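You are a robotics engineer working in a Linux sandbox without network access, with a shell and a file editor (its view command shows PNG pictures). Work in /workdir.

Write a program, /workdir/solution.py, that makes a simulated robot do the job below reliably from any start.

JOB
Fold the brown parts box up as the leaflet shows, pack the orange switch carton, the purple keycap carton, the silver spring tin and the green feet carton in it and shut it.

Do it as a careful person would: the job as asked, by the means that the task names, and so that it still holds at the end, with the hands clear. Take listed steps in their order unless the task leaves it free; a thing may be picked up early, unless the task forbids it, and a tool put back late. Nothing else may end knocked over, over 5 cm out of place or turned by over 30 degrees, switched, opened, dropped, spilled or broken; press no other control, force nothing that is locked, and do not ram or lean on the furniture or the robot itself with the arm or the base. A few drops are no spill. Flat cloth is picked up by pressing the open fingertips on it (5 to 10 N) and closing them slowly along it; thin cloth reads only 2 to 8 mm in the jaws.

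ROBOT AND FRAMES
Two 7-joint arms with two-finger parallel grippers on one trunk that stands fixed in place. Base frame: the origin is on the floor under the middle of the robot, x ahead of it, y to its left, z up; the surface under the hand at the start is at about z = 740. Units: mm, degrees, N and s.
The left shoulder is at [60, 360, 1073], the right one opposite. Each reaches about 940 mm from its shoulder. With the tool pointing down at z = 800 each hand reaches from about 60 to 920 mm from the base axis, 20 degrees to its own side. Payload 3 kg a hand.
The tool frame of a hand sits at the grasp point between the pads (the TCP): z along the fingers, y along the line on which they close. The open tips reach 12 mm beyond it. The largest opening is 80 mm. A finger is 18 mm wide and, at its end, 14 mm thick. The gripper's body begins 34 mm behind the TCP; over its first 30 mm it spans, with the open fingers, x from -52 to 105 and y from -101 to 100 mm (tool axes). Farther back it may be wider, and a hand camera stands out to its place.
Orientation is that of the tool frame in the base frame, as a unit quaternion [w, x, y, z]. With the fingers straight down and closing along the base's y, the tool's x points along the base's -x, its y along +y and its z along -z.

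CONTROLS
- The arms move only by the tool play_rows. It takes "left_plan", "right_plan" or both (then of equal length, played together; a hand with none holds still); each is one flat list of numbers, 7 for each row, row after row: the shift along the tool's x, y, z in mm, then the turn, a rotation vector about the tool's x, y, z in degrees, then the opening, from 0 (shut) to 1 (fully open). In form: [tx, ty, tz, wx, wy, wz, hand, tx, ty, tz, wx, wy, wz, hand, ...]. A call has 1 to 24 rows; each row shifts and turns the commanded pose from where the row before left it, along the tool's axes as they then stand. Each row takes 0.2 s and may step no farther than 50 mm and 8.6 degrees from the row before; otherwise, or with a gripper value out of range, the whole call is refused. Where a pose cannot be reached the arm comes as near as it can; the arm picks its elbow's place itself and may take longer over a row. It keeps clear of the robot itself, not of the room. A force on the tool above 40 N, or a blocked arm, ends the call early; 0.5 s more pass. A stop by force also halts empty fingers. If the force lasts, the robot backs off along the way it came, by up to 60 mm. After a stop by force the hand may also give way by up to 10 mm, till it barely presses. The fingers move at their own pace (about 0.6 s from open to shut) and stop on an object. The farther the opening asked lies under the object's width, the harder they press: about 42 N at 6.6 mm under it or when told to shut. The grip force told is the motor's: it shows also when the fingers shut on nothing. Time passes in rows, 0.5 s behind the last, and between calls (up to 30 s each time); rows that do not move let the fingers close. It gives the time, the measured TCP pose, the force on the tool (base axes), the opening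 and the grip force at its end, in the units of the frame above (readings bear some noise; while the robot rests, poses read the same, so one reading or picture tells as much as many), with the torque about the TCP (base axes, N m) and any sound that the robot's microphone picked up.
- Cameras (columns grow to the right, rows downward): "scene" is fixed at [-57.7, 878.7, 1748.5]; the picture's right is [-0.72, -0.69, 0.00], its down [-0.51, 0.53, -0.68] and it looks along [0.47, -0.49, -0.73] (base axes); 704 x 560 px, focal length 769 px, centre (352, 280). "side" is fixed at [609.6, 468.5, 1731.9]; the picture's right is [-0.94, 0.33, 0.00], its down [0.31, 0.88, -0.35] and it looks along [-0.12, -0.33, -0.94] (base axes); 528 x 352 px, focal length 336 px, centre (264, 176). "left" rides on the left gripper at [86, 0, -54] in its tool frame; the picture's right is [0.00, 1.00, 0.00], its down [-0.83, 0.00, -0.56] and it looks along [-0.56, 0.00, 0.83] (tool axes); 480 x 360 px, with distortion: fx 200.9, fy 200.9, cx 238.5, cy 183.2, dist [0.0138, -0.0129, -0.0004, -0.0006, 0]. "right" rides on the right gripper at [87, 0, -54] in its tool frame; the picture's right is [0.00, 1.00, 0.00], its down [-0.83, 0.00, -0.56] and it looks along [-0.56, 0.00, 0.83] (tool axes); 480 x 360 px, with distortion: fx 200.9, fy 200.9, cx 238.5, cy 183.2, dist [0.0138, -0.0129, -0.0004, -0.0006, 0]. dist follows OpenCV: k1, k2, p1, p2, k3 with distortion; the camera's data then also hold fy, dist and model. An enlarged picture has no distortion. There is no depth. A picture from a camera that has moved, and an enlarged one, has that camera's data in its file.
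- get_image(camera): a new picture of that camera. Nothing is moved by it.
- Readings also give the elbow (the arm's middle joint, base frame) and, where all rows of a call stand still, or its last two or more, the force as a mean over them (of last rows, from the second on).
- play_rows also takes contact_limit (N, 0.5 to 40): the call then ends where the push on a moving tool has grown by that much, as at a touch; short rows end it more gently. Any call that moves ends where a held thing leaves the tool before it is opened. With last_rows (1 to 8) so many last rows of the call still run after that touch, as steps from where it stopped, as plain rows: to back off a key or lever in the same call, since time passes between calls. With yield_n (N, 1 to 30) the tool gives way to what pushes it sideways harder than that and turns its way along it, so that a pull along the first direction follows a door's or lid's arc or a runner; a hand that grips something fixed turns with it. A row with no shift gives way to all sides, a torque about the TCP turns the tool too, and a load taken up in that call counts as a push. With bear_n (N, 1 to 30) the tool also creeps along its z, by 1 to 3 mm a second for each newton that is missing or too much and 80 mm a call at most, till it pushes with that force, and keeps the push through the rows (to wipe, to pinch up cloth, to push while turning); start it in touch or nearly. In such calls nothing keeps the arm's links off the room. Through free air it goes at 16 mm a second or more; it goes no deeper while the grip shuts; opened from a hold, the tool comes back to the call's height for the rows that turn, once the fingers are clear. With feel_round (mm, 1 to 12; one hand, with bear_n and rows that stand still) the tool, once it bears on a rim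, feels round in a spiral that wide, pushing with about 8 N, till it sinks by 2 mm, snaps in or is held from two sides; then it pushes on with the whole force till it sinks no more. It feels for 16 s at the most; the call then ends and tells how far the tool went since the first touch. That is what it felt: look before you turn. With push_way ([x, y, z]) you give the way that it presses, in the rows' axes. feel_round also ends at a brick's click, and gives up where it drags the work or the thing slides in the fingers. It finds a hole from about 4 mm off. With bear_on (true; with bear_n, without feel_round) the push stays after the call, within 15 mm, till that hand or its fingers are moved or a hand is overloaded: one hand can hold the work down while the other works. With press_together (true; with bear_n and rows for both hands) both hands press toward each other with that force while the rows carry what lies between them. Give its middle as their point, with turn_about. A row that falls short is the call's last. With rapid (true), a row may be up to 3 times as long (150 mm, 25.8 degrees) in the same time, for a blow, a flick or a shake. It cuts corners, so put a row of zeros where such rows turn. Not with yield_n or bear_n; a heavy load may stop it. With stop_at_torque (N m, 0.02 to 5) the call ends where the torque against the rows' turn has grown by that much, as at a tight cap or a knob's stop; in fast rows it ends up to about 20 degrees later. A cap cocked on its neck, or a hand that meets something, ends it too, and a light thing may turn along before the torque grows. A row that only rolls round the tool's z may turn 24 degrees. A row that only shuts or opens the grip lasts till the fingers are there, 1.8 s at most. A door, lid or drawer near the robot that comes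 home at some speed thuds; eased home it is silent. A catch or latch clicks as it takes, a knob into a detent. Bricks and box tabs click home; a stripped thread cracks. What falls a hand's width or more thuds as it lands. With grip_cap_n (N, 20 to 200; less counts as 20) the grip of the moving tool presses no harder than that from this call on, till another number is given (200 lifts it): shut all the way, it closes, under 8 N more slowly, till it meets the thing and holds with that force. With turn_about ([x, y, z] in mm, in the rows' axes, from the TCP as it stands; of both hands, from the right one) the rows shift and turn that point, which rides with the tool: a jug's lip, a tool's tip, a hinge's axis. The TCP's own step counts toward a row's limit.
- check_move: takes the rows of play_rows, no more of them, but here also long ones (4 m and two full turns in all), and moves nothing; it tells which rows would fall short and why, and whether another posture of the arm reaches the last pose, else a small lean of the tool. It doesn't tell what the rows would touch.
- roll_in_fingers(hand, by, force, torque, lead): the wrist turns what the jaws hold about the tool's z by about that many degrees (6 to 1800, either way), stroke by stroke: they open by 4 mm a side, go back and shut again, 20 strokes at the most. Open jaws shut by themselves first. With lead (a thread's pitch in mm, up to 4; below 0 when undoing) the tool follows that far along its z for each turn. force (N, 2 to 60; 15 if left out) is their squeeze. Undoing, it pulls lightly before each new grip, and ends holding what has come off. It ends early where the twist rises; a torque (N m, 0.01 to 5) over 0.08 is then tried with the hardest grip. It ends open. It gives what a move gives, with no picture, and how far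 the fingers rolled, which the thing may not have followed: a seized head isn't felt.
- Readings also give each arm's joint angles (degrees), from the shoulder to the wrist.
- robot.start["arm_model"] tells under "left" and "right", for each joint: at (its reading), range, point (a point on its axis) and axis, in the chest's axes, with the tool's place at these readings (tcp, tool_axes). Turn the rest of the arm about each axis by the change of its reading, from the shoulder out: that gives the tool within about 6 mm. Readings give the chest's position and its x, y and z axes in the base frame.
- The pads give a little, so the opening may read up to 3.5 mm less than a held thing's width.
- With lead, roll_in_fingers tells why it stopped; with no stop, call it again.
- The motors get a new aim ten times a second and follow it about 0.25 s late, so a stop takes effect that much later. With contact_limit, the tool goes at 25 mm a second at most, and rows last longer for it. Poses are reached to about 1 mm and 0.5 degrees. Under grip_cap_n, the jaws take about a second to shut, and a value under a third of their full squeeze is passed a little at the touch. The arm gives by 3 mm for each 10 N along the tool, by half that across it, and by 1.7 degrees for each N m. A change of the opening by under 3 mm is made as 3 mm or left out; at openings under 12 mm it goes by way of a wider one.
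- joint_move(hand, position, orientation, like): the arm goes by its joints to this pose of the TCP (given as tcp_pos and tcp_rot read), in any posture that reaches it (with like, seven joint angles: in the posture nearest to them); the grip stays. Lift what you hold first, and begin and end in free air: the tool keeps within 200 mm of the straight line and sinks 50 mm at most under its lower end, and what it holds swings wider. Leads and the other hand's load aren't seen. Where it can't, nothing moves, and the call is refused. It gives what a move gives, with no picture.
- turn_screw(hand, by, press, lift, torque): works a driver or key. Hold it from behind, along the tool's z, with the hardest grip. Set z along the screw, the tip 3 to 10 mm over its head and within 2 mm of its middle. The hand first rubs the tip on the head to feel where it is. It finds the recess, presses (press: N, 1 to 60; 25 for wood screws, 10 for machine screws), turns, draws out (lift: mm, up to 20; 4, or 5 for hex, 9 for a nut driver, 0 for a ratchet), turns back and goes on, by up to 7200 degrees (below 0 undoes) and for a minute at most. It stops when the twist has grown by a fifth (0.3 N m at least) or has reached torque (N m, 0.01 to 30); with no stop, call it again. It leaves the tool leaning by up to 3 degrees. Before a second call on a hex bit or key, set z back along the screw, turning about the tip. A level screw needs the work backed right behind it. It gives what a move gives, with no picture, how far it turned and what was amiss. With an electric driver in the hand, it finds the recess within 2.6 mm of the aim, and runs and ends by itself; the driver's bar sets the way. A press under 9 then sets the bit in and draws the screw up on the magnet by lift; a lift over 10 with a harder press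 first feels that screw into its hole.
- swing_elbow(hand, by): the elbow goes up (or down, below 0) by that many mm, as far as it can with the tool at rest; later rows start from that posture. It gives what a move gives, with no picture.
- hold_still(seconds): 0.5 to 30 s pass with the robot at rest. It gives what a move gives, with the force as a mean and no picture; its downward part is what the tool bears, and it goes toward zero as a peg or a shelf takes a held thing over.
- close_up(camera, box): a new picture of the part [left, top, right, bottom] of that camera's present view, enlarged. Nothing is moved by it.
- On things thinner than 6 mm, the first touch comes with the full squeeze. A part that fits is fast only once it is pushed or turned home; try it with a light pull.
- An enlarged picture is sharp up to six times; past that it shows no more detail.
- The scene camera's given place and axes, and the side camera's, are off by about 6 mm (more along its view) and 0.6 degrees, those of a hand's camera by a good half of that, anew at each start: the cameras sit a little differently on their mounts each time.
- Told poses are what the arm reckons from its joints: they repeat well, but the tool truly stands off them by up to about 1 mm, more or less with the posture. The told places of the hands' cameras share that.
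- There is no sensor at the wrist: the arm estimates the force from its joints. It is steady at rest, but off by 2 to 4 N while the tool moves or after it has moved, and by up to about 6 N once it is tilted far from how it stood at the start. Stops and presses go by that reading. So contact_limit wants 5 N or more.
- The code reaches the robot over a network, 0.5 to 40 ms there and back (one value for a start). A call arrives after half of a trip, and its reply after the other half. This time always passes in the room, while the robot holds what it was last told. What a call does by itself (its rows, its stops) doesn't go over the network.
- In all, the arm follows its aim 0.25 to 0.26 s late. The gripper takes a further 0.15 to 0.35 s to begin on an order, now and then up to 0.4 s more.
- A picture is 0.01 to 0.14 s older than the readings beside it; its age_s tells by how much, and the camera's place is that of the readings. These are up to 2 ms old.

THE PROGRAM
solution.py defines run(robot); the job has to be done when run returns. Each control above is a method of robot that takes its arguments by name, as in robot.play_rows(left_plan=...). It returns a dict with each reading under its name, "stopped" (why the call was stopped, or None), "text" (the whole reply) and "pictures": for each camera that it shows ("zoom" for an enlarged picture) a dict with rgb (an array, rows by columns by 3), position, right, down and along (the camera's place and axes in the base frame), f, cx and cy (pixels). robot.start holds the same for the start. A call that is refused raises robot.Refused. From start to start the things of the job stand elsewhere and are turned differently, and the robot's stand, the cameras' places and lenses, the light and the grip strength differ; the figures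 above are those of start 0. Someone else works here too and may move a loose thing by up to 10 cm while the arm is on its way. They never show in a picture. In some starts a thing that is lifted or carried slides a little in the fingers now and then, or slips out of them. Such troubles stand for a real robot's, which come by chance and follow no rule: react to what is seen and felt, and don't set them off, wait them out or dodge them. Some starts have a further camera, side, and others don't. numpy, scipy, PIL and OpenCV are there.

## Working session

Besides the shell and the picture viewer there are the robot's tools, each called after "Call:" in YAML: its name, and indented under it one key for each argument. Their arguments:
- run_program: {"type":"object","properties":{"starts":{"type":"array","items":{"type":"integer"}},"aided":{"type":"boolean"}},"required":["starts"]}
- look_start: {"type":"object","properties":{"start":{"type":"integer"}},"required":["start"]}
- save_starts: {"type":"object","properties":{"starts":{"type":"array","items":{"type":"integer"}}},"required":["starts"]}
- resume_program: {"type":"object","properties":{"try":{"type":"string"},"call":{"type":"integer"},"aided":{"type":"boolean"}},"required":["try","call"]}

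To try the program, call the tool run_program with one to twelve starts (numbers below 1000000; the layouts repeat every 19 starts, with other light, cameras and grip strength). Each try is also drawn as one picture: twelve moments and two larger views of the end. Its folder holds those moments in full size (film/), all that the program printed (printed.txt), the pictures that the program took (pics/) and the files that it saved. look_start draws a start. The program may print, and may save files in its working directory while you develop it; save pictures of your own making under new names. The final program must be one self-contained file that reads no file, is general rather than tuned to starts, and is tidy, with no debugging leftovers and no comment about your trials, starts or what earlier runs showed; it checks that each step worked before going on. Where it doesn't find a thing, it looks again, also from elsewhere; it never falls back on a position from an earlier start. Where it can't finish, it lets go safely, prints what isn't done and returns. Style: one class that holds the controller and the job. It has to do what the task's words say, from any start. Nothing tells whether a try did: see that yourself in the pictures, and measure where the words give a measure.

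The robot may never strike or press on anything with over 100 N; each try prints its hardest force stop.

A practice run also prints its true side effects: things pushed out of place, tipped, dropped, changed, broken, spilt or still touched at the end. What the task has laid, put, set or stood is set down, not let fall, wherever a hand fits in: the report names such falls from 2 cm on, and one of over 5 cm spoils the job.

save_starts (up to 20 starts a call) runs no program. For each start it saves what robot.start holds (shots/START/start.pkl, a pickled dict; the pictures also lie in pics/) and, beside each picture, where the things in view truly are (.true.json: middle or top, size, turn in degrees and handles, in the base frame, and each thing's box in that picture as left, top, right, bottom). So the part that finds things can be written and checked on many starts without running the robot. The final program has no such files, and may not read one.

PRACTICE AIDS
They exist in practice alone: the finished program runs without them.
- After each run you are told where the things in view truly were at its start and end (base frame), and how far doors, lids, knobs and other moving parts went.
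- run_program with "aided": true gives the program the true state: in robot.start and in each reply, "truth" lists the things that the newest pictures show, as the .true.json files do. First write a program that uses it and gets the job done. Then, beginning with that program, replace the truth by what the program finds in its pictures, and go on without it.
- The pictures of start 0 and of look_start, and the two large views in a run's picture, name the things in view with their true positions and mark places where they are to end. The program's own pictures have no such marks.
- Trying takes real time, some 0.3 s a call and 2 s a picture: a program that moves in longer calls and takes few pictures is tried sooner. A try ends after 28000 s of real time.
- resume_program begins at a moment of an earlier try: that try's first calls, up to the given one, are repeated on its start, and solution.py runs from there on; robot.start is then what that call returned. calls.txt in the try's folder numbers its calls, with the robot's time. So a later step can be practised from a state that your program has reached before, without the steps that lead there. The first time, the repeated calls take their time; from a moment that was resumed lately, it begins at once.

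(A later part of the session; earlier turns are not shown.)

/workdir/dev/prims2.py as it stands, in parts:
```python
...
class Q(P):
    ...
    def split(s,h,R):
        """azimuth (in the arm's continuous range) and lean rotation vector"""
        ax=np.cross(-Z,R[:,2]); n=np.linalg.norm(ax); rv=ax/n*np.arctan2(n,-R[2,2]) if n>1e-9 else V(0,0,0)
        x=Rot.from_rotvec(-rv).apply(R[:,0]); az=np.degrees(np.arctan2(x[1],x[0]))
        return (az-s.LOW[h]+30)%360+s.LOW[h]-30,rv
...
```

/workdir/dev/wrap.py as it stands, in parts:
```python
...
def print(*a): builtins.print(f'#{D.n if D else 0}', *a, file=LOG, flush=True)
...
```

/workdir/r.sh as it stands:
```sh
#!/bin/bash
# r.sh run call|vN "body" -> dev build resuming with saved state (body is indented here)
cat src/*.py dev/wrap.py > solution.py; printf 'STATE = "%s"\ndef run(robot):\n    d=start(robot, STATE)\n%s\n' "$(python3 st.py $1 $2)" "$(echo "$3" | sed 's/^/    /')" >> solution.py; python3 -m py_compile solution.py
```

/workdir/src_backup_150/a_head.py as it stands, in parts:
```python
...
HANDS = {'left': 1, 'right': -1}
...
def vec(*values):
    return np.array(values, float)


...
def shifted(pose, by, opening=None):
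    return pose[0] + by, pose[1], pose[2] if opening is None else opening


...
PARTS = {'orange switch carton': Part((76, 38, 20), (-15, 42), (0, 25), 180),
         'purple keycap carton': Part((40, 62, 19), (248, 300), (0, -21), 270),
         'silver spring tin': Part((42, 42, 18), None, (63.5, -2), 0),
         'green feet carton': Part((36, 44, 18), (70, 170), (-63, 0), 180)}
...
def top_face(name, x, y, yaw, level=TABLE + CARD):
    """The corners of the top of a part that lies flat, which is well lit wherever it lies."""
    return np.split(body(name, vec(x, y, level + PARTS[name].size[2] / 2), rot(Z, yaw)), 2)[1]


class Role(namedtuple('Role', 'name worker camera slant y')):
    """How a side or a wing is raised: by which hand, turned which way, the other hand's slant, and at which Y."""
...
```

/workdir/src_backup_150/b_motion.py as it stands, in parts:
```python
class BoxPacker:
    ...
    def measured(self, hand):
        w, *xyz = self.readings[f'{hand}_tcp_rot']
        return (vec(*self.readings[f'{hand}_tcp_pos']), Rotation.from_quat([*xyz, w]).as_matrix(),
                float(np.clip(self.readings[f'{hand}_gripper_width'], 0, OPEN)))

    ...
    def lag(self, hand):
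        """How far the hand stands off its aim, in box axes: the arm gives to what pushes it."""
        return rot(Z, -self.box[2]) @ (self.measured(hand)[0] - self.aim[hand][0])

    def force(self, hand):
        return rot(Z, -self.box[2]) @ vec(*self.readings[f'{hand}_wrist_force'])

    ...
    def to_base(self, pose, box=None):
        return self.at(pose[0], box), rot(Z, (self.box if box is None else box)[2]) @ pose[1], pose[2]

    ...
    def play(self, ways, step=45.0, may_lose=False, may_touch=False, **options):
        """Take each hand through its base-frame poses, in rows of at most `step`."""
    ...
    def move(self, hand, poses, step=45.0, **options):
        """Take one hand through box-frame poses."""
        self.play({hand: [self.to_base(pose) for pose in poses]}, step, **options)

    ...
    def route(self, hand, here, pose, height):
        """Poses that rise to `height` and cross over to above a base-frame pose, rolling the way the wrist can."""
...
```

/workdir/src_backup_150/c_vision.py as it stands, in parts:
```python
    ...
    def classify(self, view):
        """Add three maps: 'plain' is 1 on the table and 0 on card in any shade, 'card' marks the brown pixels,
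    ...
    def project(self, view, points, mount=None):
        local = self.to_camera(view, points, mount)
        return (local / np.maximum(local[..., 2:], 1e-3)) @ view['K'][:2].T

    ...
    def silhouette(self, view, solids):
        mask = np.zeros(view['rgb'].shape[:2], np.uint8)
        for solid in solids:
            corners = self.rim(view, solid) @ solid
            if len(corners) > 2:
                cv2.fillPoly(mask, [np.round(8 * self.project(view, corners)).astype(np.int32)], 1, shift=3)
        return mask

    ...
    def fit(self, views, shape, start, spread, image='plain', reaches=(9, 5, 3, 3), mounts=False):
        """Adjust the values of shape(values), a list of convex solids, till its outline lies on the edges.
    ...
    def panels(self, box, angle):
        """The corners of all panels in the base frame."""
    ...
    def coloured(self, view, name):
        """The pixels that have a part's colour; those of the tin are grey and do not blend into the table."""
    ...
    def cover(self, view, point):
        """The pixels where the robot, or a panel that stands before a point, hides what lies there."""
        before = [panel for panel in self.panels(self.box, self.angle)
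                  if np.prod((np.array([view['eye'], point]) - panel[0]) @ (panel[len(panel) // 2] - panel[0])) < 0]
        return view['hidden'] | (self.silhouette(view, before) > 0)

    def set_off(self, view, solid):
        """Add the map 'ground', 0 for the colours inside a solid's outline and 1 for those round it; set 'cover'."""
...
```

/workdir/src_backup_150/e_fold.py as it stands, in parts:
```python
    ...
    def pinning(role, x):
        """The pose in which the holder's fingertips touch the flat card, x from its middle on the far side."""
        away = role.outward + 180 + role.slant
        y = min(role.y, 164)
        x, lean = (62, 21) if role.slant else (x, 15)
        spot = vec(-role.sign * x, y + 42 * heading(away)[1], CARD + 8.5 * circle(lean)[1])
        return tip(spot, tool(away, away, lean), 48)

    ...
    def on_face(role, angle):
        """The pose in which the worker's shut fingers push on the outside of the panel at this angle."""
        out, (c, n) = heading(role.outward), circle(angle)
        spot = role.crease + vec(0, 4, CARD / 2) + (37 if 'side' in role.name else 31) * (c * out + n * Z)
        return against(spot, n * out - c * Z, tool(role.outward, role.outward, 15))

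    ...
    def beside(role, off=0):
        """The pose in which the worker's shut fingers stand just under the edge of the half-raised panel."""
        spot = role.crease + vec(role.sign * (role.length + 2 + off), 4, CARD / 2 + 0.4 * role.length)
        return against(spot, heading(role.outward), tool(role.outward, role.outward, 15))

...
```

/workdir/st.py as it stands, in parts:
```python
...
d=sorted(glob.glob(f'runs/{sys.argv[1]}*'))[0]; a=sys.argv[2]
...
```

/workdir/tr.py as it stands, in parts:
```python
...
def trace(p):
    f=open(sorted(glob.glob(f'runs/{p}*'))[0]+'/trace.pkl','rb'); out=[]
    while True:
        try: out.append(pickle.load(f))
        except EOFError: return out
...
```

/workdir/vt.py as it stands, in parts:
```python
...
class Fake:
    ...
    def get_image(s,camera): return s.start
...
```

```bash
cd /workdir && tail -32 runs/151_start7006/log.txt | cut -c1-150; echo; head -12 runs/151_start7001/log.txt | cut -c1-200; echo; sed -n 75,112p runs/150_start7001/calls.txt | tr '\n' ';'; ls tmp | tr '\n' ' '
```

```text
#281 v44 ftbw [500,157,-26]  bw=0/43
#302 v48 ftf [499,157,-26]  bw=42/16 lf=66
#319 v52 stbip [455,195,-91]  bw=16
#363 v56 rtllw [454,194,-91]  llw=91
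#407 v60 rtrlw [455,194,-90]  rlw=90
#424 v64 stbip [502,155,-26] 
#440 v68 stt [501,155,-26]  wt=86 iw=93
#509   part sil v90 NONE [-0.6  0.7 -0.  -1.2] 
#509 pack the silver spring tin: the silver spring tin has moved
#529   part sil v96 NONE [-1.   0.5 -0.  -1.8] 
#542   part sil v99 NONE [-1.   0.6 -0.   0. ] 
#555   part sil v104 NONE [-0.6  0.6 -0.  -1.8] 
#555 pack the silver spring tin: the silver spring tin has moved
#572   part sil v109 NONE [-0.4  0.4 -0.  -1.8] 
#575   part sil v110 NONE [-0.4  0.4 -0.  -1.8] 
#588   part sil v113 NONE [-0.8  0.1 -0.   0. ] 
#604   part sil v119 NONE [-0.9 -0.1 -0.  -1.4] 
#604 pack the silver spring tin: the silver spring tin has moved
#621   part sil v124 NONE [-1.1  0.6 -0.  -1. ] 
#624   part sil v125 NONE [-1.1  0.6 -0.  -1. ] 
#637   part sil v128 NONE [-1.   0.2 -0.   0. ] 
#650   part sil v133 NONE [-0.3  0.6 -0.  -2.2] 
#650 pack the silver spring tin: the silver spring tin has moved
#667   part sil v138 NONE [-0.4  0.6 -0.  -1.8] 
#670   part sil v139 NONE [-0.4  0.6 -0.  -1.8] 
#683   part sil v142 NONE [-0.2  0.4 -0.   0. ] 
#696   part sil v147 NONE [-0.2  0.4 -0.  -1.5] 
#696 pack the silver spring tin: the silver spring tin has moved
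#713   part sil v152 NONE [ 0.3  0.5 -0.  -2.4] 
#716   part sil v153 NONE [ 0.3  0.5 -0.  -2.4] 
#729   part sil v156 NONE [-0.5 -0.1 -0.   0. ] 
#736 Stopped: could not pack the silver spring tin. Not done: pack the silver spring tin, pack the green feet carton, shut the lid.

#18 v8 survey [469,262,-133] 
#18 table 245.0 820.0 -55 [ 455. -205.]
#30   lift r rs 90 60 35
#42   OFF r lift_edge [-7.6 -8.2 -2.7] 0.3
#44   OFF r lift_edge [-6.  -6.8 -2.1] 0.2
#65 v12 ras [471,264,-132]  rs=83
#82 v16 stbip [490,199,-90] 
#90   appr r v18 [-0.1  0.5 -0.4] [205 388]
#127 v20 rtls [491,200,-90]  ls=82
#162 v24 ftlei [491,198,-89]  lfe=85 lbe=85
#197 v28 ftrei [491,199,-89]  rfe=86 rbe=85
#213 v32 stfw [491,199,-89]  fw=0/29

75 117.0 s play_rows;76 118.5 s play_rows;77 120.0 s play_rows;78 120.8 s play_rows;79 122.2 s play_rows;80 123.9 s play_rows;81 125.4 s play_rows;82 127.0 s play_rows;83 127.9 s play_rows;84 130.0 s play_rows;85 131.3 s play_rows;86 132.2 s play_rows;87 134.2 s play_rows;88 136.4 s play_rows;89 136.5 s get_image;90 136.5 s get_image;91 138.7 s joint_move;92 140.8 s joint_move;93 142.7 s joint_move;94 144.4 s joint_move;95 144.4 s check_move;96 146.2 s play_rows;97 148.3 s play_rows;98 150.7 s play_rows;99 150.7 s get_image;100 150.7 s get_image;101 151.9 s play_rows;102 153.4 s play_rows;103 155.0 s play_rows;104 155.7 s play_rows;105 156.6 s play_rows;106 157.8 s play_rows;107 159.7 s play_rows;108 162.8 s play_rows;109 165.9 s play_rows;110 168.5 s play_rows;111 169.4 s play_rows;112 171.1 s play_rows;a.png arms.py arms2.py arms3.py arms4.py arms5.py b.png body.py body.txt body1.txt body2.py body3.py c1.py c2.py c3.py c4.py cases.pkl chain.py e.py e1.py e2.py e3.py e4.py e5.py e6.py e7.py e8.py e9.py el.py fw.py g.py g_shut_134.py h1.py ik.py j.py j2.py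 k.py lay.py layouts.json leaf.png lint.py log.txt m.png m1.png m2.png m3.png pinc.py q1.py q2.py q3.py q4.py q4a.txt q4b.txt q5.py q6.py q7.py q8.py rect.png reg_new.pkl reg_old.pkl roles.py roles2.py roles3.py s.py sol.py t1.py touch.py touch2.py touch3.py v.py w.py wt.py 
```

```bash
cd /workdir && cat > tmp/tin.py <<'E'
import pickle,sys,glob,numpy as np,cv2
exec(''.join(open(f).read() for f in sorted(glob.glob('src/*.py'))))
def load(run,k):
    v,T,st=pickle.load(open(f'runs/{run}/v{k:03d}.pkl','rb'))
    b=BoxPacker.__new__(BoxPacker); vars(b).update(st); v=dict(v); v['rgb']=v['rgb'].astype(np.float32); b.classify(v)
    return b,v,T
def parts(b,views,name,place):
    spread = [6, 6, 6 if PARTS[name].hues else 0.1, 2 if len(views) > 1 else 0.1]
    for reaches in ((8, 5), (4, 3), (3, 3)):
        areas = [b.set_off(view, top_face(name, *place)) for view in views]
        place, tally = b.fit(views, lambda values: [top_face(name, *values)], place, spread, 'ground', reaches)
    share = np.mean([b.coloured(view, name)[area].sum() / (area.sum() + 1) for view, area in zip(views, areas)])
    return place,tally.sum(0),share
if __name__=='__main__':
    name='silver spring tin'; ims=[]
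    for k in (90,96,99,109,110):
        b,v,T=load('151_start7006',k); t=T[name]; p=vec(*t['centre'][:2],0,743)
        pl,tal,sh=parts(b,[v],name,p); print(k,(pl-p).round(1),tal,round(sh,2))
        c=b.project(v,top_face(name,*pl)).mean(0).astype(int); sl=np.s_[c[1]-60:c[1]+60,c[0]-60:c[0]+60]
        col=[v['rgb'][sl]*1.5,np.dstack([v['ground'][sl]*255]*3),np.dstack([b.coloured(v,name)[sl]*255.,v['cover'][sl]*128.,v['cover'][sl]*128.])]
        ims.append(np.vstack(col))
    cv2.imwrite('tmp/m.png',cv2.resize(np.hstack(ims).clip(0,255).astype('u1')[...,::-1],None,fx=2,fy=2,interpolation=0))
E
PYTHONPATH=$PYTHONPATH:. python3 tmp/tin.py
```

```text
90 [-0.6  0.4  0.   0. ] [36 36] 0.16
96 [-0.8  0.5  0.   0. ] [36 36] 0.15
99 [-0.2 -0.6 -0.  -0. ] [25 25] 0.12
109 [ 0.  -0.3 -0.  -0. ] [26 26] 0.16
110 [-0.3 -0.2 -0.  -0. ] [17 17] 0.0
```

View /workdir/tmp/m.png

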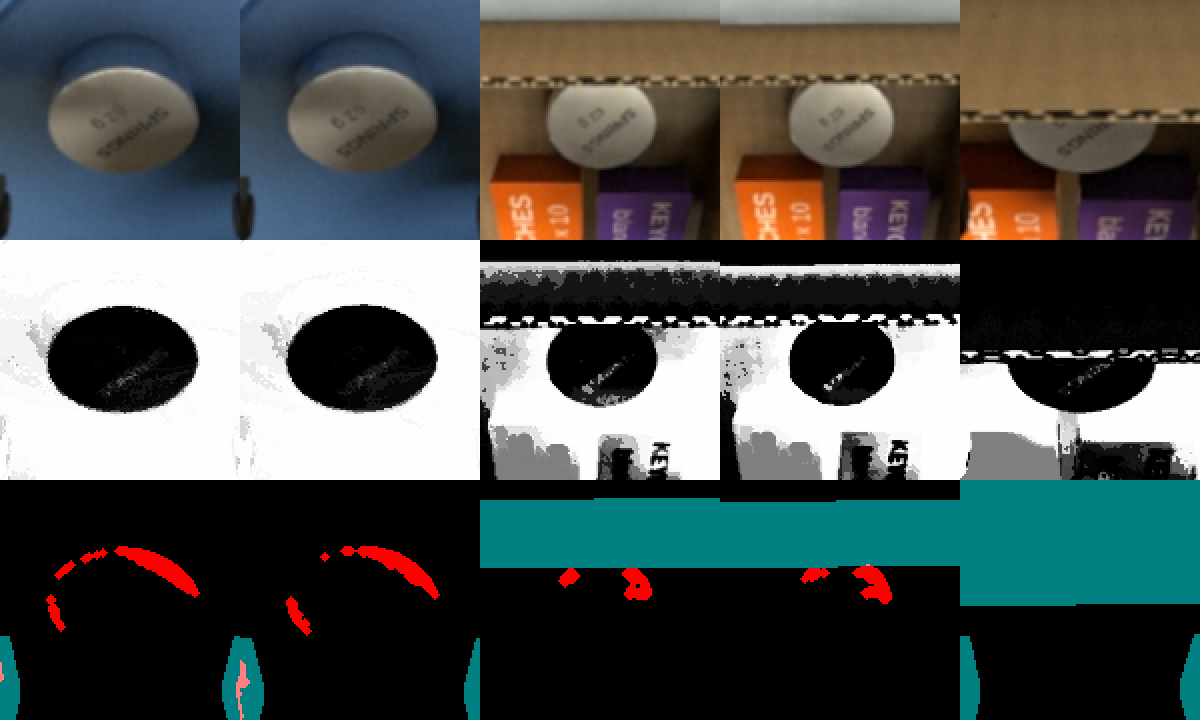

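```bash
cd /workdir && cat > tmp/tin2.py <<'E'
import sys; sys.path.insert(0,'tmp')
from tin import *
import os
from multiprocessing import Pool
name='silver spring tin'
def one(run):
    out=[]
    for f in sorted(glob.glob(f'runs/{run}/v*.pkl')):
        k=int(f[-7:-4])
        try:
            v,T,st=pickle.load(open(f,'rb'))
            if v['hand']!='right' or name not in T or not st.get('locked') or len(st.get('packed',()))<2: continue
            b,v,T=load(run,k)
        except Exception as e: continue
        t=T[name]
        if t.get('tilt',0)%180 or t['centre'][2]>756: continue
        top=top_face(name,*t['centre'][:2],0,t['foot_top_z'][0])
        m=cv2.erode(b.silhouette(v,[top]),np.ones((3,3)))>0
        m&=~b.cover(v,top.mean(0))
        if m.sum()<150: continue
        rgb=cv2.GaussianBlur(v['rgb'],(0,0),.8)/b.white['right']
        h,s,val=cv2.split(cv2.cvtColor(rgb,cv2.COLOR_RGB2HSV))
        card=(b.silhouette(v,b.panels(b.box,b.angle))>0)&~v['hidden']&(h>15)&(h<60)&~(cv2.dilate(b.silhouette(v,[top]),np.ones((15,15)))>0)
        card=binary_opening(card,iterations=3)
        inbox=np.hypot(*(vec(*t['centre'][:2])-b.box[:2]))<90
        out.append((run,k,inbox,round(v['eye'][2]-740),np.median(s[m]),np.median(val[m]),np.median(h[m]),b.coloured(v,name)[m].mean(),np.percentile(s[card],5) if card.sum()>200 else np.nan, np.median(s[card]) if card.sum()>200 else np.nan))
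    return out
if __name__=='__main__':
    runs=[os.path.basename(d) for d in sorted(glob.glob('runs/*')) if len(glob.glob(d+'/v*.pkl'))>60]
    print(len(runs))
    with Pool(8) as p: R=p.map(one,runs)
    pickle.dump(R,open('tmp/tin2.pkl','wb'))
    seen={}
    for r in R:
        if r: seen[r[0][0].split('start')[1]]=r
    rows=[]
    for s,r in seen.items():
        a=np.array([x[1:] for x in r],float); i=a[:,3].argmax()
        rows.append((a[i,3],s,len(a),a[i,2],a[i,1],a[i,4],a[:,6].min(),np.nanmin(a[:,7]),np.nanmin(a[:,8])))
    print('maxsat start n eye inbox val minshare card5 card50')
    for x in sorted(rows,reverse=True)[:22]: print(*[round(y,2) if not isinstance(y,str) else y for y in x])
    print(len(rows),'card5 min',sorted(round(x[7],2) for x in rows)[:10],'card50 min',sorted(round(x[8],2) for x in rows)[:10])
E
nproc; time PYTHONPATH=$PYTHONPATH:. python3 tmp/tin2.py
```

```text
2
72
maxsat start n eye inbox val minshare card5 card50
0.33 10 9 144.0 1.0 0.44 0.0 0.24 0.39
0.33 8 11 144.0 1.0 0.47 0.0 0.26 0.37
0.33 3 9 146.0 1.0 0.44 0.0 0.21 0.38
0.21 9 10 145.0 1.0 0.51 0.09 0.21 0.38
0.21 18 9 145.0 1.0 0.56 0.04 0.23 0.38
0.21 11 11 145.0 1.0 0.47 0.0 0.26 0.39
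0.2 13 9 146.0 1.0 0.48 0.08 0.21 0.37
0.19 15 9 146.0 1.0 0.58 0.07 0.05 0.37
0.19 12 21 144.0 1.0 0.59 0.1 0.21 0.35
0.19 7006 51 106.0 1.0 0.49 0.0 0.23 0.41
0.19 6 9 146.0 1.0 0.59 0.07 0.13 0.36
0.18 5 10 144.0 1.0 0.62 0.0 0.09 0.37
0.17 164 13 106.0 1.0 0.82 0.0 0.18 0.37
0.16 5009 10 107.0 1.0 0.74 0.0 0.21 0.36
0.16 5002 9 106.0 1.0 0.75 0.0 0.24 0.37
0.15 64 10 106.0 1.0 0.76 0.0 0.1 0.39
0.15 2013 15 107.0 0.0 0.52 0.0 0.14 0.38
0.15 5005 10 106.0 1.0 0.62 0.24 0.24 0.39
0.15 6006 10 107.0 1.0 0.61 0.0 0.23 0.37
0.15 5007 9 106.0 1.0 0.66 0.24 0.16 0.38
0.14 193 20 107.0 0.0 0.49 0.21 0.06 0.38
0.14 6022 9 106.0 1.0 0.65 0.0 0.14 0.38
64 card5 min [np.float64(0.05), np.float64(0.06), np.float64(0.07), np.float64(0.07), np.float64(0.07), np.float64(0.08), np.float64(0.09), np.float64(0.09), np.float64(0.09), np.float64(0.1)] card50 min [np.float64(0.35), np.float64(0.36), np.float64(0.36), np.float64(0.36), np.float64(0.37), np.float64(0.37), np.float64(0.37), np.float64(0.37), np.float64(0.37), np.float64(0.37)]
real	0m18.761s
user	0m27.491s
sys	0m4.861s
```

```bash
cd /workdir && python3 tr.py 151_start7001 22 62 | cut -c1-170
```

```text
#22 stand_aside l5 [-225 -235 218] lag[-0 -0.1 0.5] w80.0 F[1 1 1]
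#23 hover r8 [195 35 118] lag[-0.2 -0.2 0] w80.0 F[-1 1 0]
#24 hover l7 [-62 -1 104] lag[1.1 0.2 0] w48.0 F[-0 -0 -0]
#27 pin l3 [-62 -1 10] lag[-0.2 -0.4 -0.7] w48.0 F[-0 1 0]
#28 pin l5 [-62 -1 6] lag[0.3 -0 1.7] w47.8 F[0 -1 7]
#29 pin l5 [-62 -1 -3] lag[0.2 0.1 9.8] w47.8 F[5 -4 30]
#30 pin l1 [-62 -1 -3] lag[0.2 0.1 9.8] w47.8 F[5 -4 30]
#31 hover r2 [151 35 76] lag[0.2 0.5 0] w80.0 F[-0 1 0]
#32 lift_edge r3 [112 35 7] lag[0.7 0.1 0.3] w80.0 F[-0 1 -1]
#33 lift_edge r7 [112 35 0] lag[0.2 0 3.8] w80.0 F[4 1 8]
#34 lift_edge r14 [101 35 3] lag[2.2 0.7 1.4] w80.0 F[10 2 4]
#35 lift_edge r13 [88 35 31] lag[3.9 1 0.8] w80.2 F[13 4 3]
#36 lift_edge r11 [131 35 10] lag[-0.6 -0 0.9] w44.0 F[0 1 -0]
#37 lift_edge r1 [130 35 8] lag[-0.1 0 1] w44.0 F[-0 0 -1]
#38 lift_edge r6 [118 35 8] lag[-0.4 -0 0.7] w44.0 F[-1 1 -1]
#39 lift_edge r1 [118 35 8] lag[1.1 -0.1 1.1] w44.6 F[3 0 -1]
#40 lift_edge r1 [118 35 8] lag[2.6 -0.2 0.7] w45.6 F[7 -0 1]
#41 lift_edge r24 [102 35 39] lag[1.2 -0 -0] w45.0 F[5 1 0]
#42 lift_edge r14 [82 35 48] lag[11.2 0 -2.7] w44.6 F[3 3 -1]
#43 wait hold_still
#44 lift_edge r10 [129 35 37] lag[9.1 0.2 -2.1] w44.0 F[-0 -1 -2]
#45 hover r3 [191 35 76] lag[0.1 -0.2 0.2] w0.0 F[-0 1 -0]
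#46 unpin l5 [-58 -1 12] lag[0.4 -0.2 0] w48.0 F[-1 1 -1]
#47 rise l1 [-58 -1 19] lag[0.5 -0.2 0.1] w48.0 F[-0 0 -2]
#48 hover l3 [-62 -1 104] lag[0.3 0.1 0.6] w48.0 F[1 1 -1]
#49 pin l3 [-62 -1 10] lag[0.1 0.3 0.3] w48.0 F[1 -0 1]
#50 pin l5 [-62 -1 6] lag[0.1 -0.1 1.5] w48.2 F[0 -0 4]
#51 pin l5 [-62 -1 -3] lag[0.1 -0.1 9.6] w48.2 F[6 -3 31]
#52 pin l1 [-62 -1 -3] lag[0.1 -0.1 9.6] w48.2 F[6 -3 31]
#53 hover r13 [167 39 76] lag[-0.1 -0.1 0.6] w0.0 F[-0 -0 -1]
#54 crease r2 [157 39 21] lag[0.3 -1.1 0.4] w0.0 F[-0 1 -1]
#55 crease r20 [71 39 29] lag[2.8 -0.4 1.6] w0.0 F[9 0 1]
#56 wait hold_still
#57 crease r10 [115 39 35] lag[0.1 -0.9 0.3] w0.0 F[-0 -1 -2]
#58 rise r1 [115 39 76] lag[-0.6 -0.1 -0.6] w0.0 F[1 1 -1]
#59 unpin l5 [-62 -1 12] lag[0.9 0.1 0.3] w48.0 F[0 1 -0]
#60 rise l2 [-62 -1 77] lag[0.7 -0.2 0.2] w48.0 F[0 1 -1]
#61 look l8 [-137 -82 218] lag[0.8 0.6 0.6] w80.0 F[-0 2 1] r8 [137 172 218] lag[-0.5 0.3 -1] w80.0 F[1 1 -1]
```

```bash
cd /workdir && cat st.py; cat > tmp/body.py <<'E'
d.untouched = False
role = Role('right side', 'right', 90, 60, 35)
d.aim = {h: d.measured(h) for h in HANDS}
d.aim['left'] = d.to_base(shifted(d.pinning(role, 30), -9 * Z))
print('start', d.force('left'), d.lag('left'))
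way = d.route('right', d.aim['right'], d.to_base(d.beside(role, 10)), 88)
for k, w in enumerate(way):
    try: d.play({'right': [w]})
    except Setback as e: print(e); break
    print(k, d.force('left'), d.lag('left'), d.force('right'), d.lag('right'), d.readings['right_joint angles'])
    if k in (3, 5): robot.get_image(camera='scene')
robot.get_image(camera='scene')
E
./r.sh 151_start7001 18 "$(cat tmp/body.py)"
```

```text
import sys,glob,pickle,base64,os
d=sorted(glob.glob(f'runs/{sys.argv[1]}*'))[0]; a=sys.argv[2]
if a[0]=='v':
    k=int(a[1:]); st=pickle.load(open(f'{d}/v{k+1:03d}.pkl','rb'))[2]; st['aim']=pickle.load(open(f'{d}/v{k:03d}.pkl','rb'))[2]['aim']
    st={k:st[k] for k in ('box','angle','mount','white','edge','leaflet','tray','tray_middle','packed','locked','aim')}
else:
    n=max(int(os.path.basename(f)[1:-4]) for f in glob.glob(f'{d}/s[0-9]*.pkl') if int(os.path.basename(f)[1:-4])<=int(a))
    st=pickle.load(open(f'{d}/s{n}.pkl','rb'))
    if n!=int(a):
        from tr import trace
        c=[c for c in trace(sys.argv[1]) if c['n']==int(a)][0]; st.update(aim=c['aim'],box=c['box'])
print(base64.b64encode(pickle.dumps(st)).decode())
```

Call:
resume_program:
  try: "150_start7001"
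  call: 52
  aided: true

```text
start 7001: the program ran to its end; ended at 96 s after 16 calls; force stops 0; side effects: parts box is still touched; parts box left side is still touched; picture: runs/152_start7001/film.png
truly, at the start (base frame, mm): brown parts box middle [470.0, 262.0, 741.0], turned -133.0 degrees; orange switch carton middle [456.0, -127.0, 754.0], turned -45.0 degrees; brown parts box inside top [471.0, 261.0, 743.0], turned -133.0 degrees; purple keycap carton middle [464.0, -248.0, 753.0], turned -52.0 degrees; silver spring tin middle [397.0, -174.0, 753.0], turned -48.0 degrees; green feet carton middle [523.0, -201.0, 753.0], turned -42.0 degrees; blue order tray middle [458.0, -186.0, 746.0], turned -48.0 degrees; brown parts box front wall middle [407.0, 321.0, 741.0], turned to -0.0 degrees (shut 90.0, open 0.0); brown parts box back wall middle [532.0, 203.0, 741.0], turned to -0.0 degrees (shut 90.0, open 0.0); brown parts box right side middle [387.0, 174.0, 741.0], turned to 0.0 degrees (shut 90.0, open 0.0); brown parts box wall top middle [387.0, 340.0, 741.0], turned to -0.0 degrees (shut 90.0, open 0.0); brown parts box left side middle [553.0, 350.0, 741.0], turned to 0.0 degrees (shut 90.0, open 0.0); brown parts box right front ear middle [323.0, 234.0, 741.0], turned to -0.0 degrees (shut 90.0, open 0.0); brown parts box inner wall middle [367.0, 359.0, 741.0], turned to -0.0 degrees (shut 90.0, open 0.0); brown parts box right back ear middle [449.0, 115.0, 741.0], turned to 0.0 degrees (shut 90.0, open 0.0); brown parts box left front ear middle [489.0, 410.0, 741.0], turned to -0.0 degrees (shut 90.0, open 0.0)
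truly, at the end (base frame, mm): brown parts box middle [472.0, 263.0, 741.0], turned -133.0 degrees; orange switch carton middle [456.0, -127.0, 754.0], turned -45.0 degrees; brown parts box inside top [473.0, 262.0, 743.0], turned -133.0 degrees; purple keycap carton middle [464.0, -248.0, 753.0], turned -52.0 degrees; silver spring tin middle [397.0, -174.0, 753.0], turned -48.0 degrees; green feet carton middle [523.0, -201.0, 753.0], turned -42.0 degrees; brown parts box left side middle [554.0, 351.0, 741.0], turned to 0.1 degrees (shut 90.0, open 0.0); brown parts box right side middle [392.0, 178.0, 757.0], turned to 38.2 degrees (shut 90.0, open 0.0); brown parts box left front ear middle [491.0, 411.0, 742.0], turned to 0.0 degrees (shut 90.0, open 0.0); brown parts box right back ear middle [455.0, 120.0, 757.0], turned to 0.1 degrees (shut 90.0, open 0.0); brown parts box front wall middle [409.0, 322.0, 742.0], turned to 0.0 degrees (shut 90.0, open 0.0); brown parts box left back ear middle [617.0, 293.0, 742.0], turned to 0.1 degrees (shut 90.0, open 0.0); brown parts box back wall middle [535.0, 204.0, 741.0], turned to 0.1 degrees (shut 90.0, open 0.0); brown parts box wall top middle [388.0, 341.0, 742.0], turned to -0.0 degrees (shut 90.0, open 0.0); brown parts box inner wall middle [368.0, 360.0, 742.0], turned to -0.0 degrees (shut 90.0, open 0.0); brown parts box right front ear middle [329.0, 238.0, 757.0], turned to 0.0 degrees (shut 90.0, open 0.0)
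truly, parts that move: brown parts box front wall turns from 90 (shut) to 0 (open) degrees: -0 at the start, -0 to -0 on the way, 0 at the end; brown parts box back wall turns from 90 (shut) to 0 (open) degrees: -0 at the start, -0 to 0.1 on the way, 0.1 at the end; brown parts box right side turns from 90 (shut) to 0 (open) degrees: 0 at the start, 0 to 69.5 on the way, 38.2 at the end; brown parts box wall top turns from 90 (shut) to 0 (open) degrees: -0 at the start, -0 to -0 on the way, -0 at the end; brown parts box left side turns from 90 (shut) to 0 (open) degrees: 0 at the start, 0 to 0.1 on the way, 0.1 at the end; brown parts box right front ear turns from 90 (shut) to 0 (open) degrees: -0 at the start, -0 to -0 on the way, 0 at the end; brown parts box inner wall turns from 90 (shut) to 0 (open) degrees: -0 at the start, -0 to -0 on the way, -0 at the end; brown parts box right back ear turns from 90 (shut) to 0 (open) degrees: 0 at the start, 0 to 0.1 on the way, 0.1 at the end
```

```bash
cd /workdir && cat runs/152_start7001/log.txt | cut -c1-170; ls runs/152_start7001/pics | grep scene
```

```text
#0 start [ 5.3 -2.2 27.5] [-3.5 -0.7 10. ]
#1 0 [ 5.3 -2.2 27.5] [-3.5 -0.7 10. ] [-1.5  0.3 -0.5] [-0.3 -0.4 -0.2] [23.7, 28.0, 30.6, 126.7, -30.1, 28.7, -53.0]
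#2 1 [ 5.2 -2.  27.5] [-3.5 -0.7 10. ] [-0.4 -0.8 -0.7] [-0.6 -0.4  0.3] [25.6, 27.5, 28.7, 127.0, -29.8, 27.4, -45.8]
#3 2 [ 5.4 -1.8 27.4] [-3.6 -0.7 10. ] [-0.2  1.   0.1] [-0.4  0.1  0.4] [27.1, 27.1, 26.9, 127.5, -29.3, 25.7, -39.3]
#4 3 [ 4.9 -1.9 27.2] [-3.6 -0.7 10. ] [-0.2  0.4 -1.2] [-0.5 -0.4  0.3] [29.1, 26.6, 24.8, 127.9, -29.2, 24.2, -32.1]
#5 4 [ 5.4 -2.2 28. ] [-3.6 -0.7 10. ] [-0.3 -0.7 -0.6] [ 0.1 -0.5  0.7] [30.5, 26.1, 23.2, 128.6, -28.5, 22.2, -25.8]
#6 5 [ 5.1 -1.5 26.8] [-3.6 -0.7 10. ] [ 0.4 -1.  -0.7] [-0.7 -0.1  0.4] [32.3, 25.9, 21.3, 128.7, -27.8, 21.0, -19.1]
#7 6 [ 4.8 -1.9 27.1] [-3.7 -0.6 10. ] [ 0.3  0.1 -0.3] [-0.2  0.2 -0.1] [34.7, 25.6, 18.8, 129.1, -27.8, 19.4, -11.8]
#8 7 [ 4.9 -2.  27.3] [-3.7 -0.6 10. ] [ 0.9 -1.1 -1.1] [-0.2 -0.1  0.2] [36.7, 25.3, 16.7, 129.6, -27.3, 17.6, -5.1]
#9 8 [ 4.7 -2.4 28.1] [-3.7 -0.6 10. ] [ 0.9 -0.7 -3.1] [-0.2 -0.1 -0.1] [38.4, 25.2, 14.9, 129.8, -26.5, 16.3, 1.2]
#10 9 [ 4.9 -1.9 27.6] [-3.7 -0.6 10. ] [ 0.9 -1.8 -0.5] [-0.5 -0.1  0. ] [40.8, 25.1, 12.4, 130.2, -26.0, 14.6, 8.2]
#11 10 [ 5.3 -1.4 28. ] [-3.7 -0.6 10. ] [ 1.6  0.3 -1.2] [ 0.3  0.3 -0.2] [43.0, 24.9, 10.1, 130.7, -25.1, 13.0, 14.8]
#12 11 [ 5.9 -2.7 31. ] [-3.7 -0.5  9.9] [-0.8 -0.  -0.7] [-1.6 -0.5 -0.4] [45.4, 25.1, 7.7, 130.7, -24.2, 11.3, 21.3]
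#13 12 [ 5.7 -3.  30.7] [-3.7 -0.5  9.9] [ 0.1  0.5 -1.8] [-1.3 -0.1  0.2] [47.4, 25.0, 5.7, 131.2, -22.9, 9.8, 27.3]
071_scene.json
071_scene.png
074_scene.json
074_scene.png
083_scene.json
083_scene.png
```

View /workdir/runs/152_start7001/pics/083_scene.png

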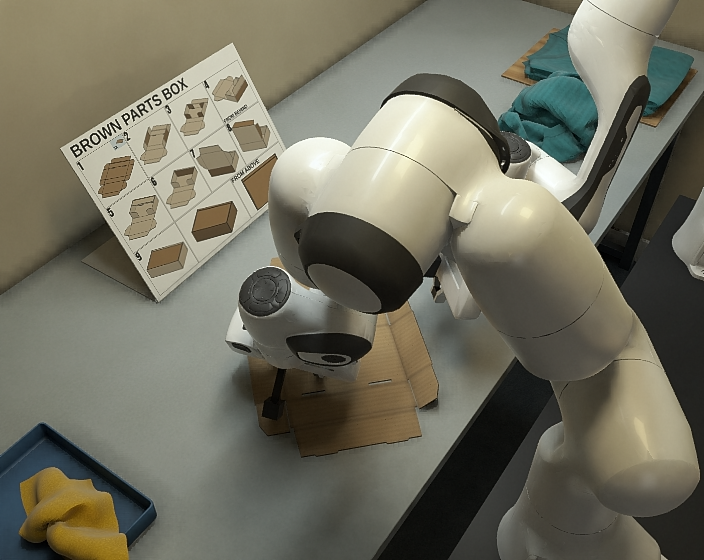

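```bash
cd /workdir && cat tmp/touch3.py | head -70; ls runs/152_start7001/film
```

```text
import sys; sys.path[:0]=['tmp']
from touch2 import *
import glob
for d in sorted(glob.glob('runs/08[0-9]*')+glob.glob('runs/09*')):
    try: L=[(c['n'],k[4:9],k[-4:]) for c in trace(d[5:]) for k in c['reply'] if 'leant' in k]
    except Exception: continue
    if L: print(d,L)
d=BoxPacker.__new__(BoxPacker)
for run,ns in (('090_start12',(28,36,53)),('090_start2',(36,43,56))):
    T={c['n']:c for c in trace(run)}
    for x,y,sl,lean,flip in ((55,26,60,15,0),(55,26,60,22,0),(62,36,60,22,0),(62,45,70,22,0),(62,36,60,30,180),(62,40,75,30,180),(62,45,75,35,180)):
        out=[]
        for n in ns:
            c=T[n]; r=c['reply']; d.box=c['box']
            p,R,o=d.to_base(tip((-x,-y,CARD+8.5*circle(lean)[1]),tool(180+sl+flip,180+sl,lean),48))
            q0=np.array(r['right_joint angles']); q0[6]+=flip*(1 if q0[6]<-45 else -1)
            q,e=A['right'].ik(p,R,q0,200)
            out.append(gap(r['left_joint angles'],r['left_gripper_width']/80,q,.6))
        print(run[4:],x,y,sl,lean,flip,out,'e%.0f q7 %.0f'%(e,q[6]))
00_0s.png
01_12s.png
02_18s.png
03_29s.png
04_41s.png
05_50s.png
06_65s.png
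07_73s.png
08_84s.png
09_90s.png
10_95s.png
11_96s.png
```

```bash
cd /workdir && cat > tmp/pinf.py <<'E'
import sys,glob,os; sys.path.insert(0,'.')
from tr import *
for d in sorted(glob.glob('runs/14[5-9]*')+glob.glob('runs/151*')+glob.glob('runs/130*')):
    try: T=trace(d[5:])
    except Exception: continue
    if len(T)<400: continue
    out=[];i=0
    while i<len(T):
        c=T[i]
        if c['who'][0]=='pin' and c['who'][1]=='stand_up' and c['control']=='play_rows':
            h='left' if 'left_plan' in c['args'] else 'right'
            F=lambda c:np.linalg.norm(c['reply'][h+'_wrist_force']); L=lambda c:c['reply'][h+'_tcp_pos'][2]-c['aim'][h][0][2]
            j=i+4; m=0
            while j<len(T) and T[j]['who'][0] not in('unpin','let_go'):
                if h+'_wrist_force' in T[j]['reply']: m=max(m,F(T[j]))
                j+=1
            out.append(f"{F(T[i+2]):.0f}>{F(T[i+3]):.0f}({L(T[i+3]):.0f})^{m:.0f}"); i=j
        i+=1
    print(d[5:8],int(d.split('start')[1])%19,*out)
E
python3 tmp/pinf.py
```

```text
130 0 23>23(9)^22 24>24(10)^24 24>24(9)^25 24>24(9)^25 14>24(14)^25 14>25(14)^25 23>22(9)^22 21>26(11)^26
130 1 23>26(10)^27 22>24(10)^25 22>24(11)^26 20>25(12)^24 20>26(12)^24 18>25(13)^25 20>23(10)^22 18>26(13)^28
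130 2 28>28(9)^28 27>27(9)^27 17>25(13)^25 16>25(14)^26 20>23(12)^24 20>24(12)^24 20>26(10)^26 20>25(11)^25
130 3 26>26(9)^26 26>27(9)^26 26>26(9)^26 25>25(9)^25 18>22(12)^24 20>24(11)^24 23>26(10)^26 22>27(10)^27
130 8 30>30(9)^31 28>28(9)^28 21>25(11)^25 19>24(12)^24 18>28(13)^27 17>27(14)^28 21>23(10)^24 19>25(12)^26
130 12 21>23(10)^25 24>23(9)^24 28>27(9)^28 23>26(9)^26 16>28(14)^27 15>24(14)^25 22>24(10)^27 21>26(11)^27
130 13 32>32(9)^33 32>32(9)^32 21>26(11)^28 19>27(14)^29 18>28(14)^29 18>28(14)^29 20>25(10)^25 19>24(11)^25
130 15 30>30(9)^31 29>30(9)^30 21>25(11)^26 19>24(12)^25 19>25(12)^24 18>24(13)^24 24>25(10)^27 26>28(10)^28
130 17 20>24(11)^25 18>25(12)^26 22>25(10)^25 20>23(11)^23 19>25(12)^25 17>27(14)^27 23>22(9)^20 20>23(10)^23
130 18 26>26(9)^27 27>27(9)^27 17>26(12)^26 17>24(13)^27 17>23(13)^24 13>24(13)^23 24>24(9)^24 21>26(11)^27
149 1 23>26(10)^26 23>25(10)^26 21>23(11)^23 18>26(13)^26 20>24(12)^24 19>25(13)^25 22>22(9)^23 20>25(11)^25
149 4 29>29(9)^29 29>29(9)^28 17>22(12)^23 16>22(13)^24 19>25(12)^25 16>26(14)^26 21>28(11)^28 23>26(11)^29
149 5 15>23(15)^24 15>23(15)^25 23>23(9)^24 20>25(10)^25 17>24(13)^23 15>25(14)^24 22>24(10)^26 21>21(9)^22
149 6 21>22(11)^24 18>24(13)^25 20>26(12)^26 21>25(11)^24 19>23(12)^23 18>28(13)^28 20>25(11)^25 21>26(12)^28
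149 7 19>27(12)^28 20>28(11)^28 22>25(9)^25 24>26(9)^27 15>23(12)^23 16>26(13)^26 21>29(11)^29 20>28(11)^29
149 9 21>24(12)^25 19>24(12)^24 23>26(9)^26 23>23(9)^23 20>28(13)^29 20>26(13)^26 24>24(10)^23 20>25(10)^25
149 10 18>23(12)^25 15>24(13)^25 18>26(12)^27 17>24(13)^25 17>23(13)^23 15>25(14)^26 21>22(10)^22 20>25(10)^26
149 11 19>29(14)^29 19>26(13)^27 19>25(12)^26 19>27(14)^26 20>26(12)^28 20>26(12)^27 21>27(11)^27 20>25(11)^26
149 14 28>28(9)^28 28>28(9)^27 22>24(11)^25 19>24(11)^25 20>25(11)^25 19>23(12)^23 21>23(10)^25 18>26(12)^26
149 16 32>32(9)^32 32>32(9)^32 21>26(12)^25 21>25(12)^24 22>25(11)^27 20>24(11)^26 23>23(9)^22 23>23(9)^24
151 9 31>31(10)^32 32>31(10)^31 23>22(12)^23 20>23(13)^23 20>23(13)^23 20>24(14)^25 26>26(10)^26 26>26(10)^26
151 14 25>25(9)^26 25>25(9)^25 20>23(11)^24 18>29(13)^29 18>26(13)^25 19>26(12)^25 22>25(9)^25 17>24(11)^24
```

```bash
cd /workdir && cat > tmp/body.py <<'E'
d.untouched = False
role = Role('right side', 'right', 90, 60, 35)
d.aim = {h: d.measured(h) for h in HANDS}
d.aim['left'] = d.to_base(shifted(d.pinning(role, 30), -9 * Z))
d.aim['right'] = d.to_base(d.beside(role))
def show(k): print(k, 'L', d.force('left'), d.lag('left'), 'R', d.force('right'), d.lag('right'), d.readings['right_joint angles'], d.readings['left_joint angles'])
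show('start')
try:
    for k, a in enumerate(np.linspace(38, 140, 16)[:7]):
        d.move('right', [d.on_face(role, a)], 6); show(k)
except Setback as e: print(e); show('stop')
for c in ('scene', 'left', 'right'): robot.get_image(camera=c)
E
./r.sh 151_start7001 18 "$(cat tmp/body.py)"
```

```text
(no output)
```

Call:
resume_program:
  try: "150_start7001"
  call: 54
  aided: true

```text
start 7001: the program ran to its end; ended at 91 s after 4 calls; force stops 1, the hardest at 40 N; side effects: parts box is still touched; parts box right side is still touched; picture: runs/153_start7001/film.png
truly, at the start (base frame, mm): brown parts box middle [470.0, 262.0, 741.0], turned -133.0 degrees; orange switch carton middle [456.0, -127.0, 754.0], turned -45.0 degrees; brown parts box inside top [471.0, 261.0, 743.0], turned -133.0 degrees; purple keycap carton middle [464.0, -248.0, 753.0], turned -52.0 degrees; silver spring tin middle [397.0, -174.0, 753.0], turned -48.0 degrees; green feet carton middle [523.0, -201.0, 753.0], turned -42.0 degrees; blue order tray middle [458.0, -186.0, 746.0], turned -48.0 degrees; brown parts box front wall middle [407.0, 321.0, 741.0], turned to -0.0 degrees (shut 90.0, open 0.0); brown parts box back wall middle [532.0, 203.0, 741.0], turned to -0.0 degrees (shut 90.0, open 0.0); brown parts box right side middle [387.0, 174.0, 741.0], turned to 0.0 degrees (shut 90.0, open 0.0); brown parts box wall top middle [387.0, 340.0, 741.0], turned to -0.0 degrees (shut 90.0, open 0.0); brown parts box left side middle [553.0, 350.0, 741.0], turned to 0.0 degrees (shut 90.0, open 0.0); brown parts box right front ear middle [323.0, 234.0, 741.0], turned to -0.0 degrees (shut 90.0, open 0.0); brown parts box inner wall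 middle [367.0, 359.0, 741.0], turned to -0.0 degrees (shut 90.0, open 0.0); brown parts box right back ear middle [449.0, 115.0, 741.0], turned to 0.0 degrees (shut 90.0, open 0.0); brown parts box left front ear middle [489.0, 410.0, 741.0], turned to -0.0 degrees (shut 90.0, open 0.0)
truly, at the end (base frame, mm): brown parts box middle [475.0, 267.0, 741.0], turned -133.0 degrees; orange switch carton middle [456.0, -127.0, 754.0], turned -45.0 degrees; brown parts box inside top [476.0, 265.0, 743.0], turned -133.0 degrees; purple keycap carton middle [464.0, -248.0, 753.0], turned -52.0 degrees; silver spring tin middle [397.0, -174.0, 753.0], turned -48.0 degrees; green feet carton middle [523.0, -201.0, 753.0], turned -42.0 degrees; brown parts box right side middle [396.0, 182.0, 758.0], turned to 40.5 degrees (shut 90.0, open 0.0); brown parts box right back ear middle [459.0, 124.0, 757.0], turned to 0.1 degrees (shut 90.0, open 0.0); brown parts box left side middle [557.0, 355.0, 742.0], turned to 0.1 degrees (shut 90.0, open 0.0); brown parts box left front ear middle [493.0, 415.0, 742.0], turned to 0.1 degrees (shut 90.0, open 0.0); brown parts box front wall middle [412.0, 325.0, 742.0], turned to 0.0 degrees (shut 90.0, open 0.0); brown parts box left back ear middle [620.0, 297.0, 742.0], turned to 0.1 degrees (shut 90.0, open 0.0); brown parts box back wall middle [538.0, 208.0, 741.0], turned to 0.0 degrees (shut 90.0, open 0.0); brown parts box wall top middle [391.0, 344.0, 742.0], turned to -0.0 degrees (shut 90.0, open 0.0); brown parts box right front ear middle [332.0, 242.0, 757.0], turned to 0.0 degrees (shut 90.0, open 0.0); brown parts box right lid wing middle [525.0, 70.0, 742.0], turned to 0.0 degrees (shut 90.0, open 0.0)
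truly, parts that move: brown parts box front wall turns from 90 (shut) to 0 (open) degrees: -0 at the start, -0 to -0 on the way, 0 at the end; brown parts box back wall turns from 90 (shut) to 0 (open) degrees: -0 at the start, -0 to 0.1 on the way, 0 at the end; brown parts box right side turns from 90 (shut) to 0 (open) degrees: 0 at the start, 0 to 40.7 on the way, 40.5 at the end; brown parts box wall top turns from 90 (shut) to 0 (open) degrees: -0 at the start, -0 to -0 on the way, -0 at the end; brown parts box left side turns from 90 (shut) to 0 (open) degrees: 0 at the start, 0 to 0.1 on the way, 0.1 at the end; brown parts box right front ear turns from 90 (shut) to 0 (open) degrees: -0 at the start, -0 to -0 on the way, 0 at the end; brown parts box inner wall turns from 90 (shut) to 0 (open) degrees: -0 at the start, -0 to -0 on the way, -0 at the end; brown parts box right back ear turns from 90 (shut) to 0 (open) degrees: 0 at the start, 0 to 0.1 on the way, 0.1 at the end
```

```bash
cd /workdir && cat runs/153_start7001/log.txt | cut -c1-220; ls runs/153_start7001/pics | tail -6
```

```text
#0 start L [ 5.7 -1.6 28.1] [-3.6 -0.7 10. ] R [ 0.1 -0.1  0.5] [-3.6 -0.3 -0.2] [50.5, 34.4, 2.0, 125.9, -24.7, 5.5, 29.1] [-38.9, 32.7, 38.2, 145.9, 18.7, 3.2, -97.7]
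#1 KEY [('stops so far', '1, the hardest at 40 N')]
#1 stopped in row 5 (left hand): the force on the tool passed its limit at 40 N (the readings are from after the stop); the commanded pose is now the measured one
#1 stop L [-1.4 -0.3  3.1] [-5.3 -0.9 10.5] R [ 0.6 -0.2 -0.5] [0. 0. 0.] [49.4, 36.7, 3.1, 121.8, -24.0, 7.4, 27.9] [-39.0, 32.5, 38.2, 145.9, 18.6, 3.5, -97.6]
072_scene.json
072_scene.png
073_left.json
073_left.png
074_right.json
074_right.png
```

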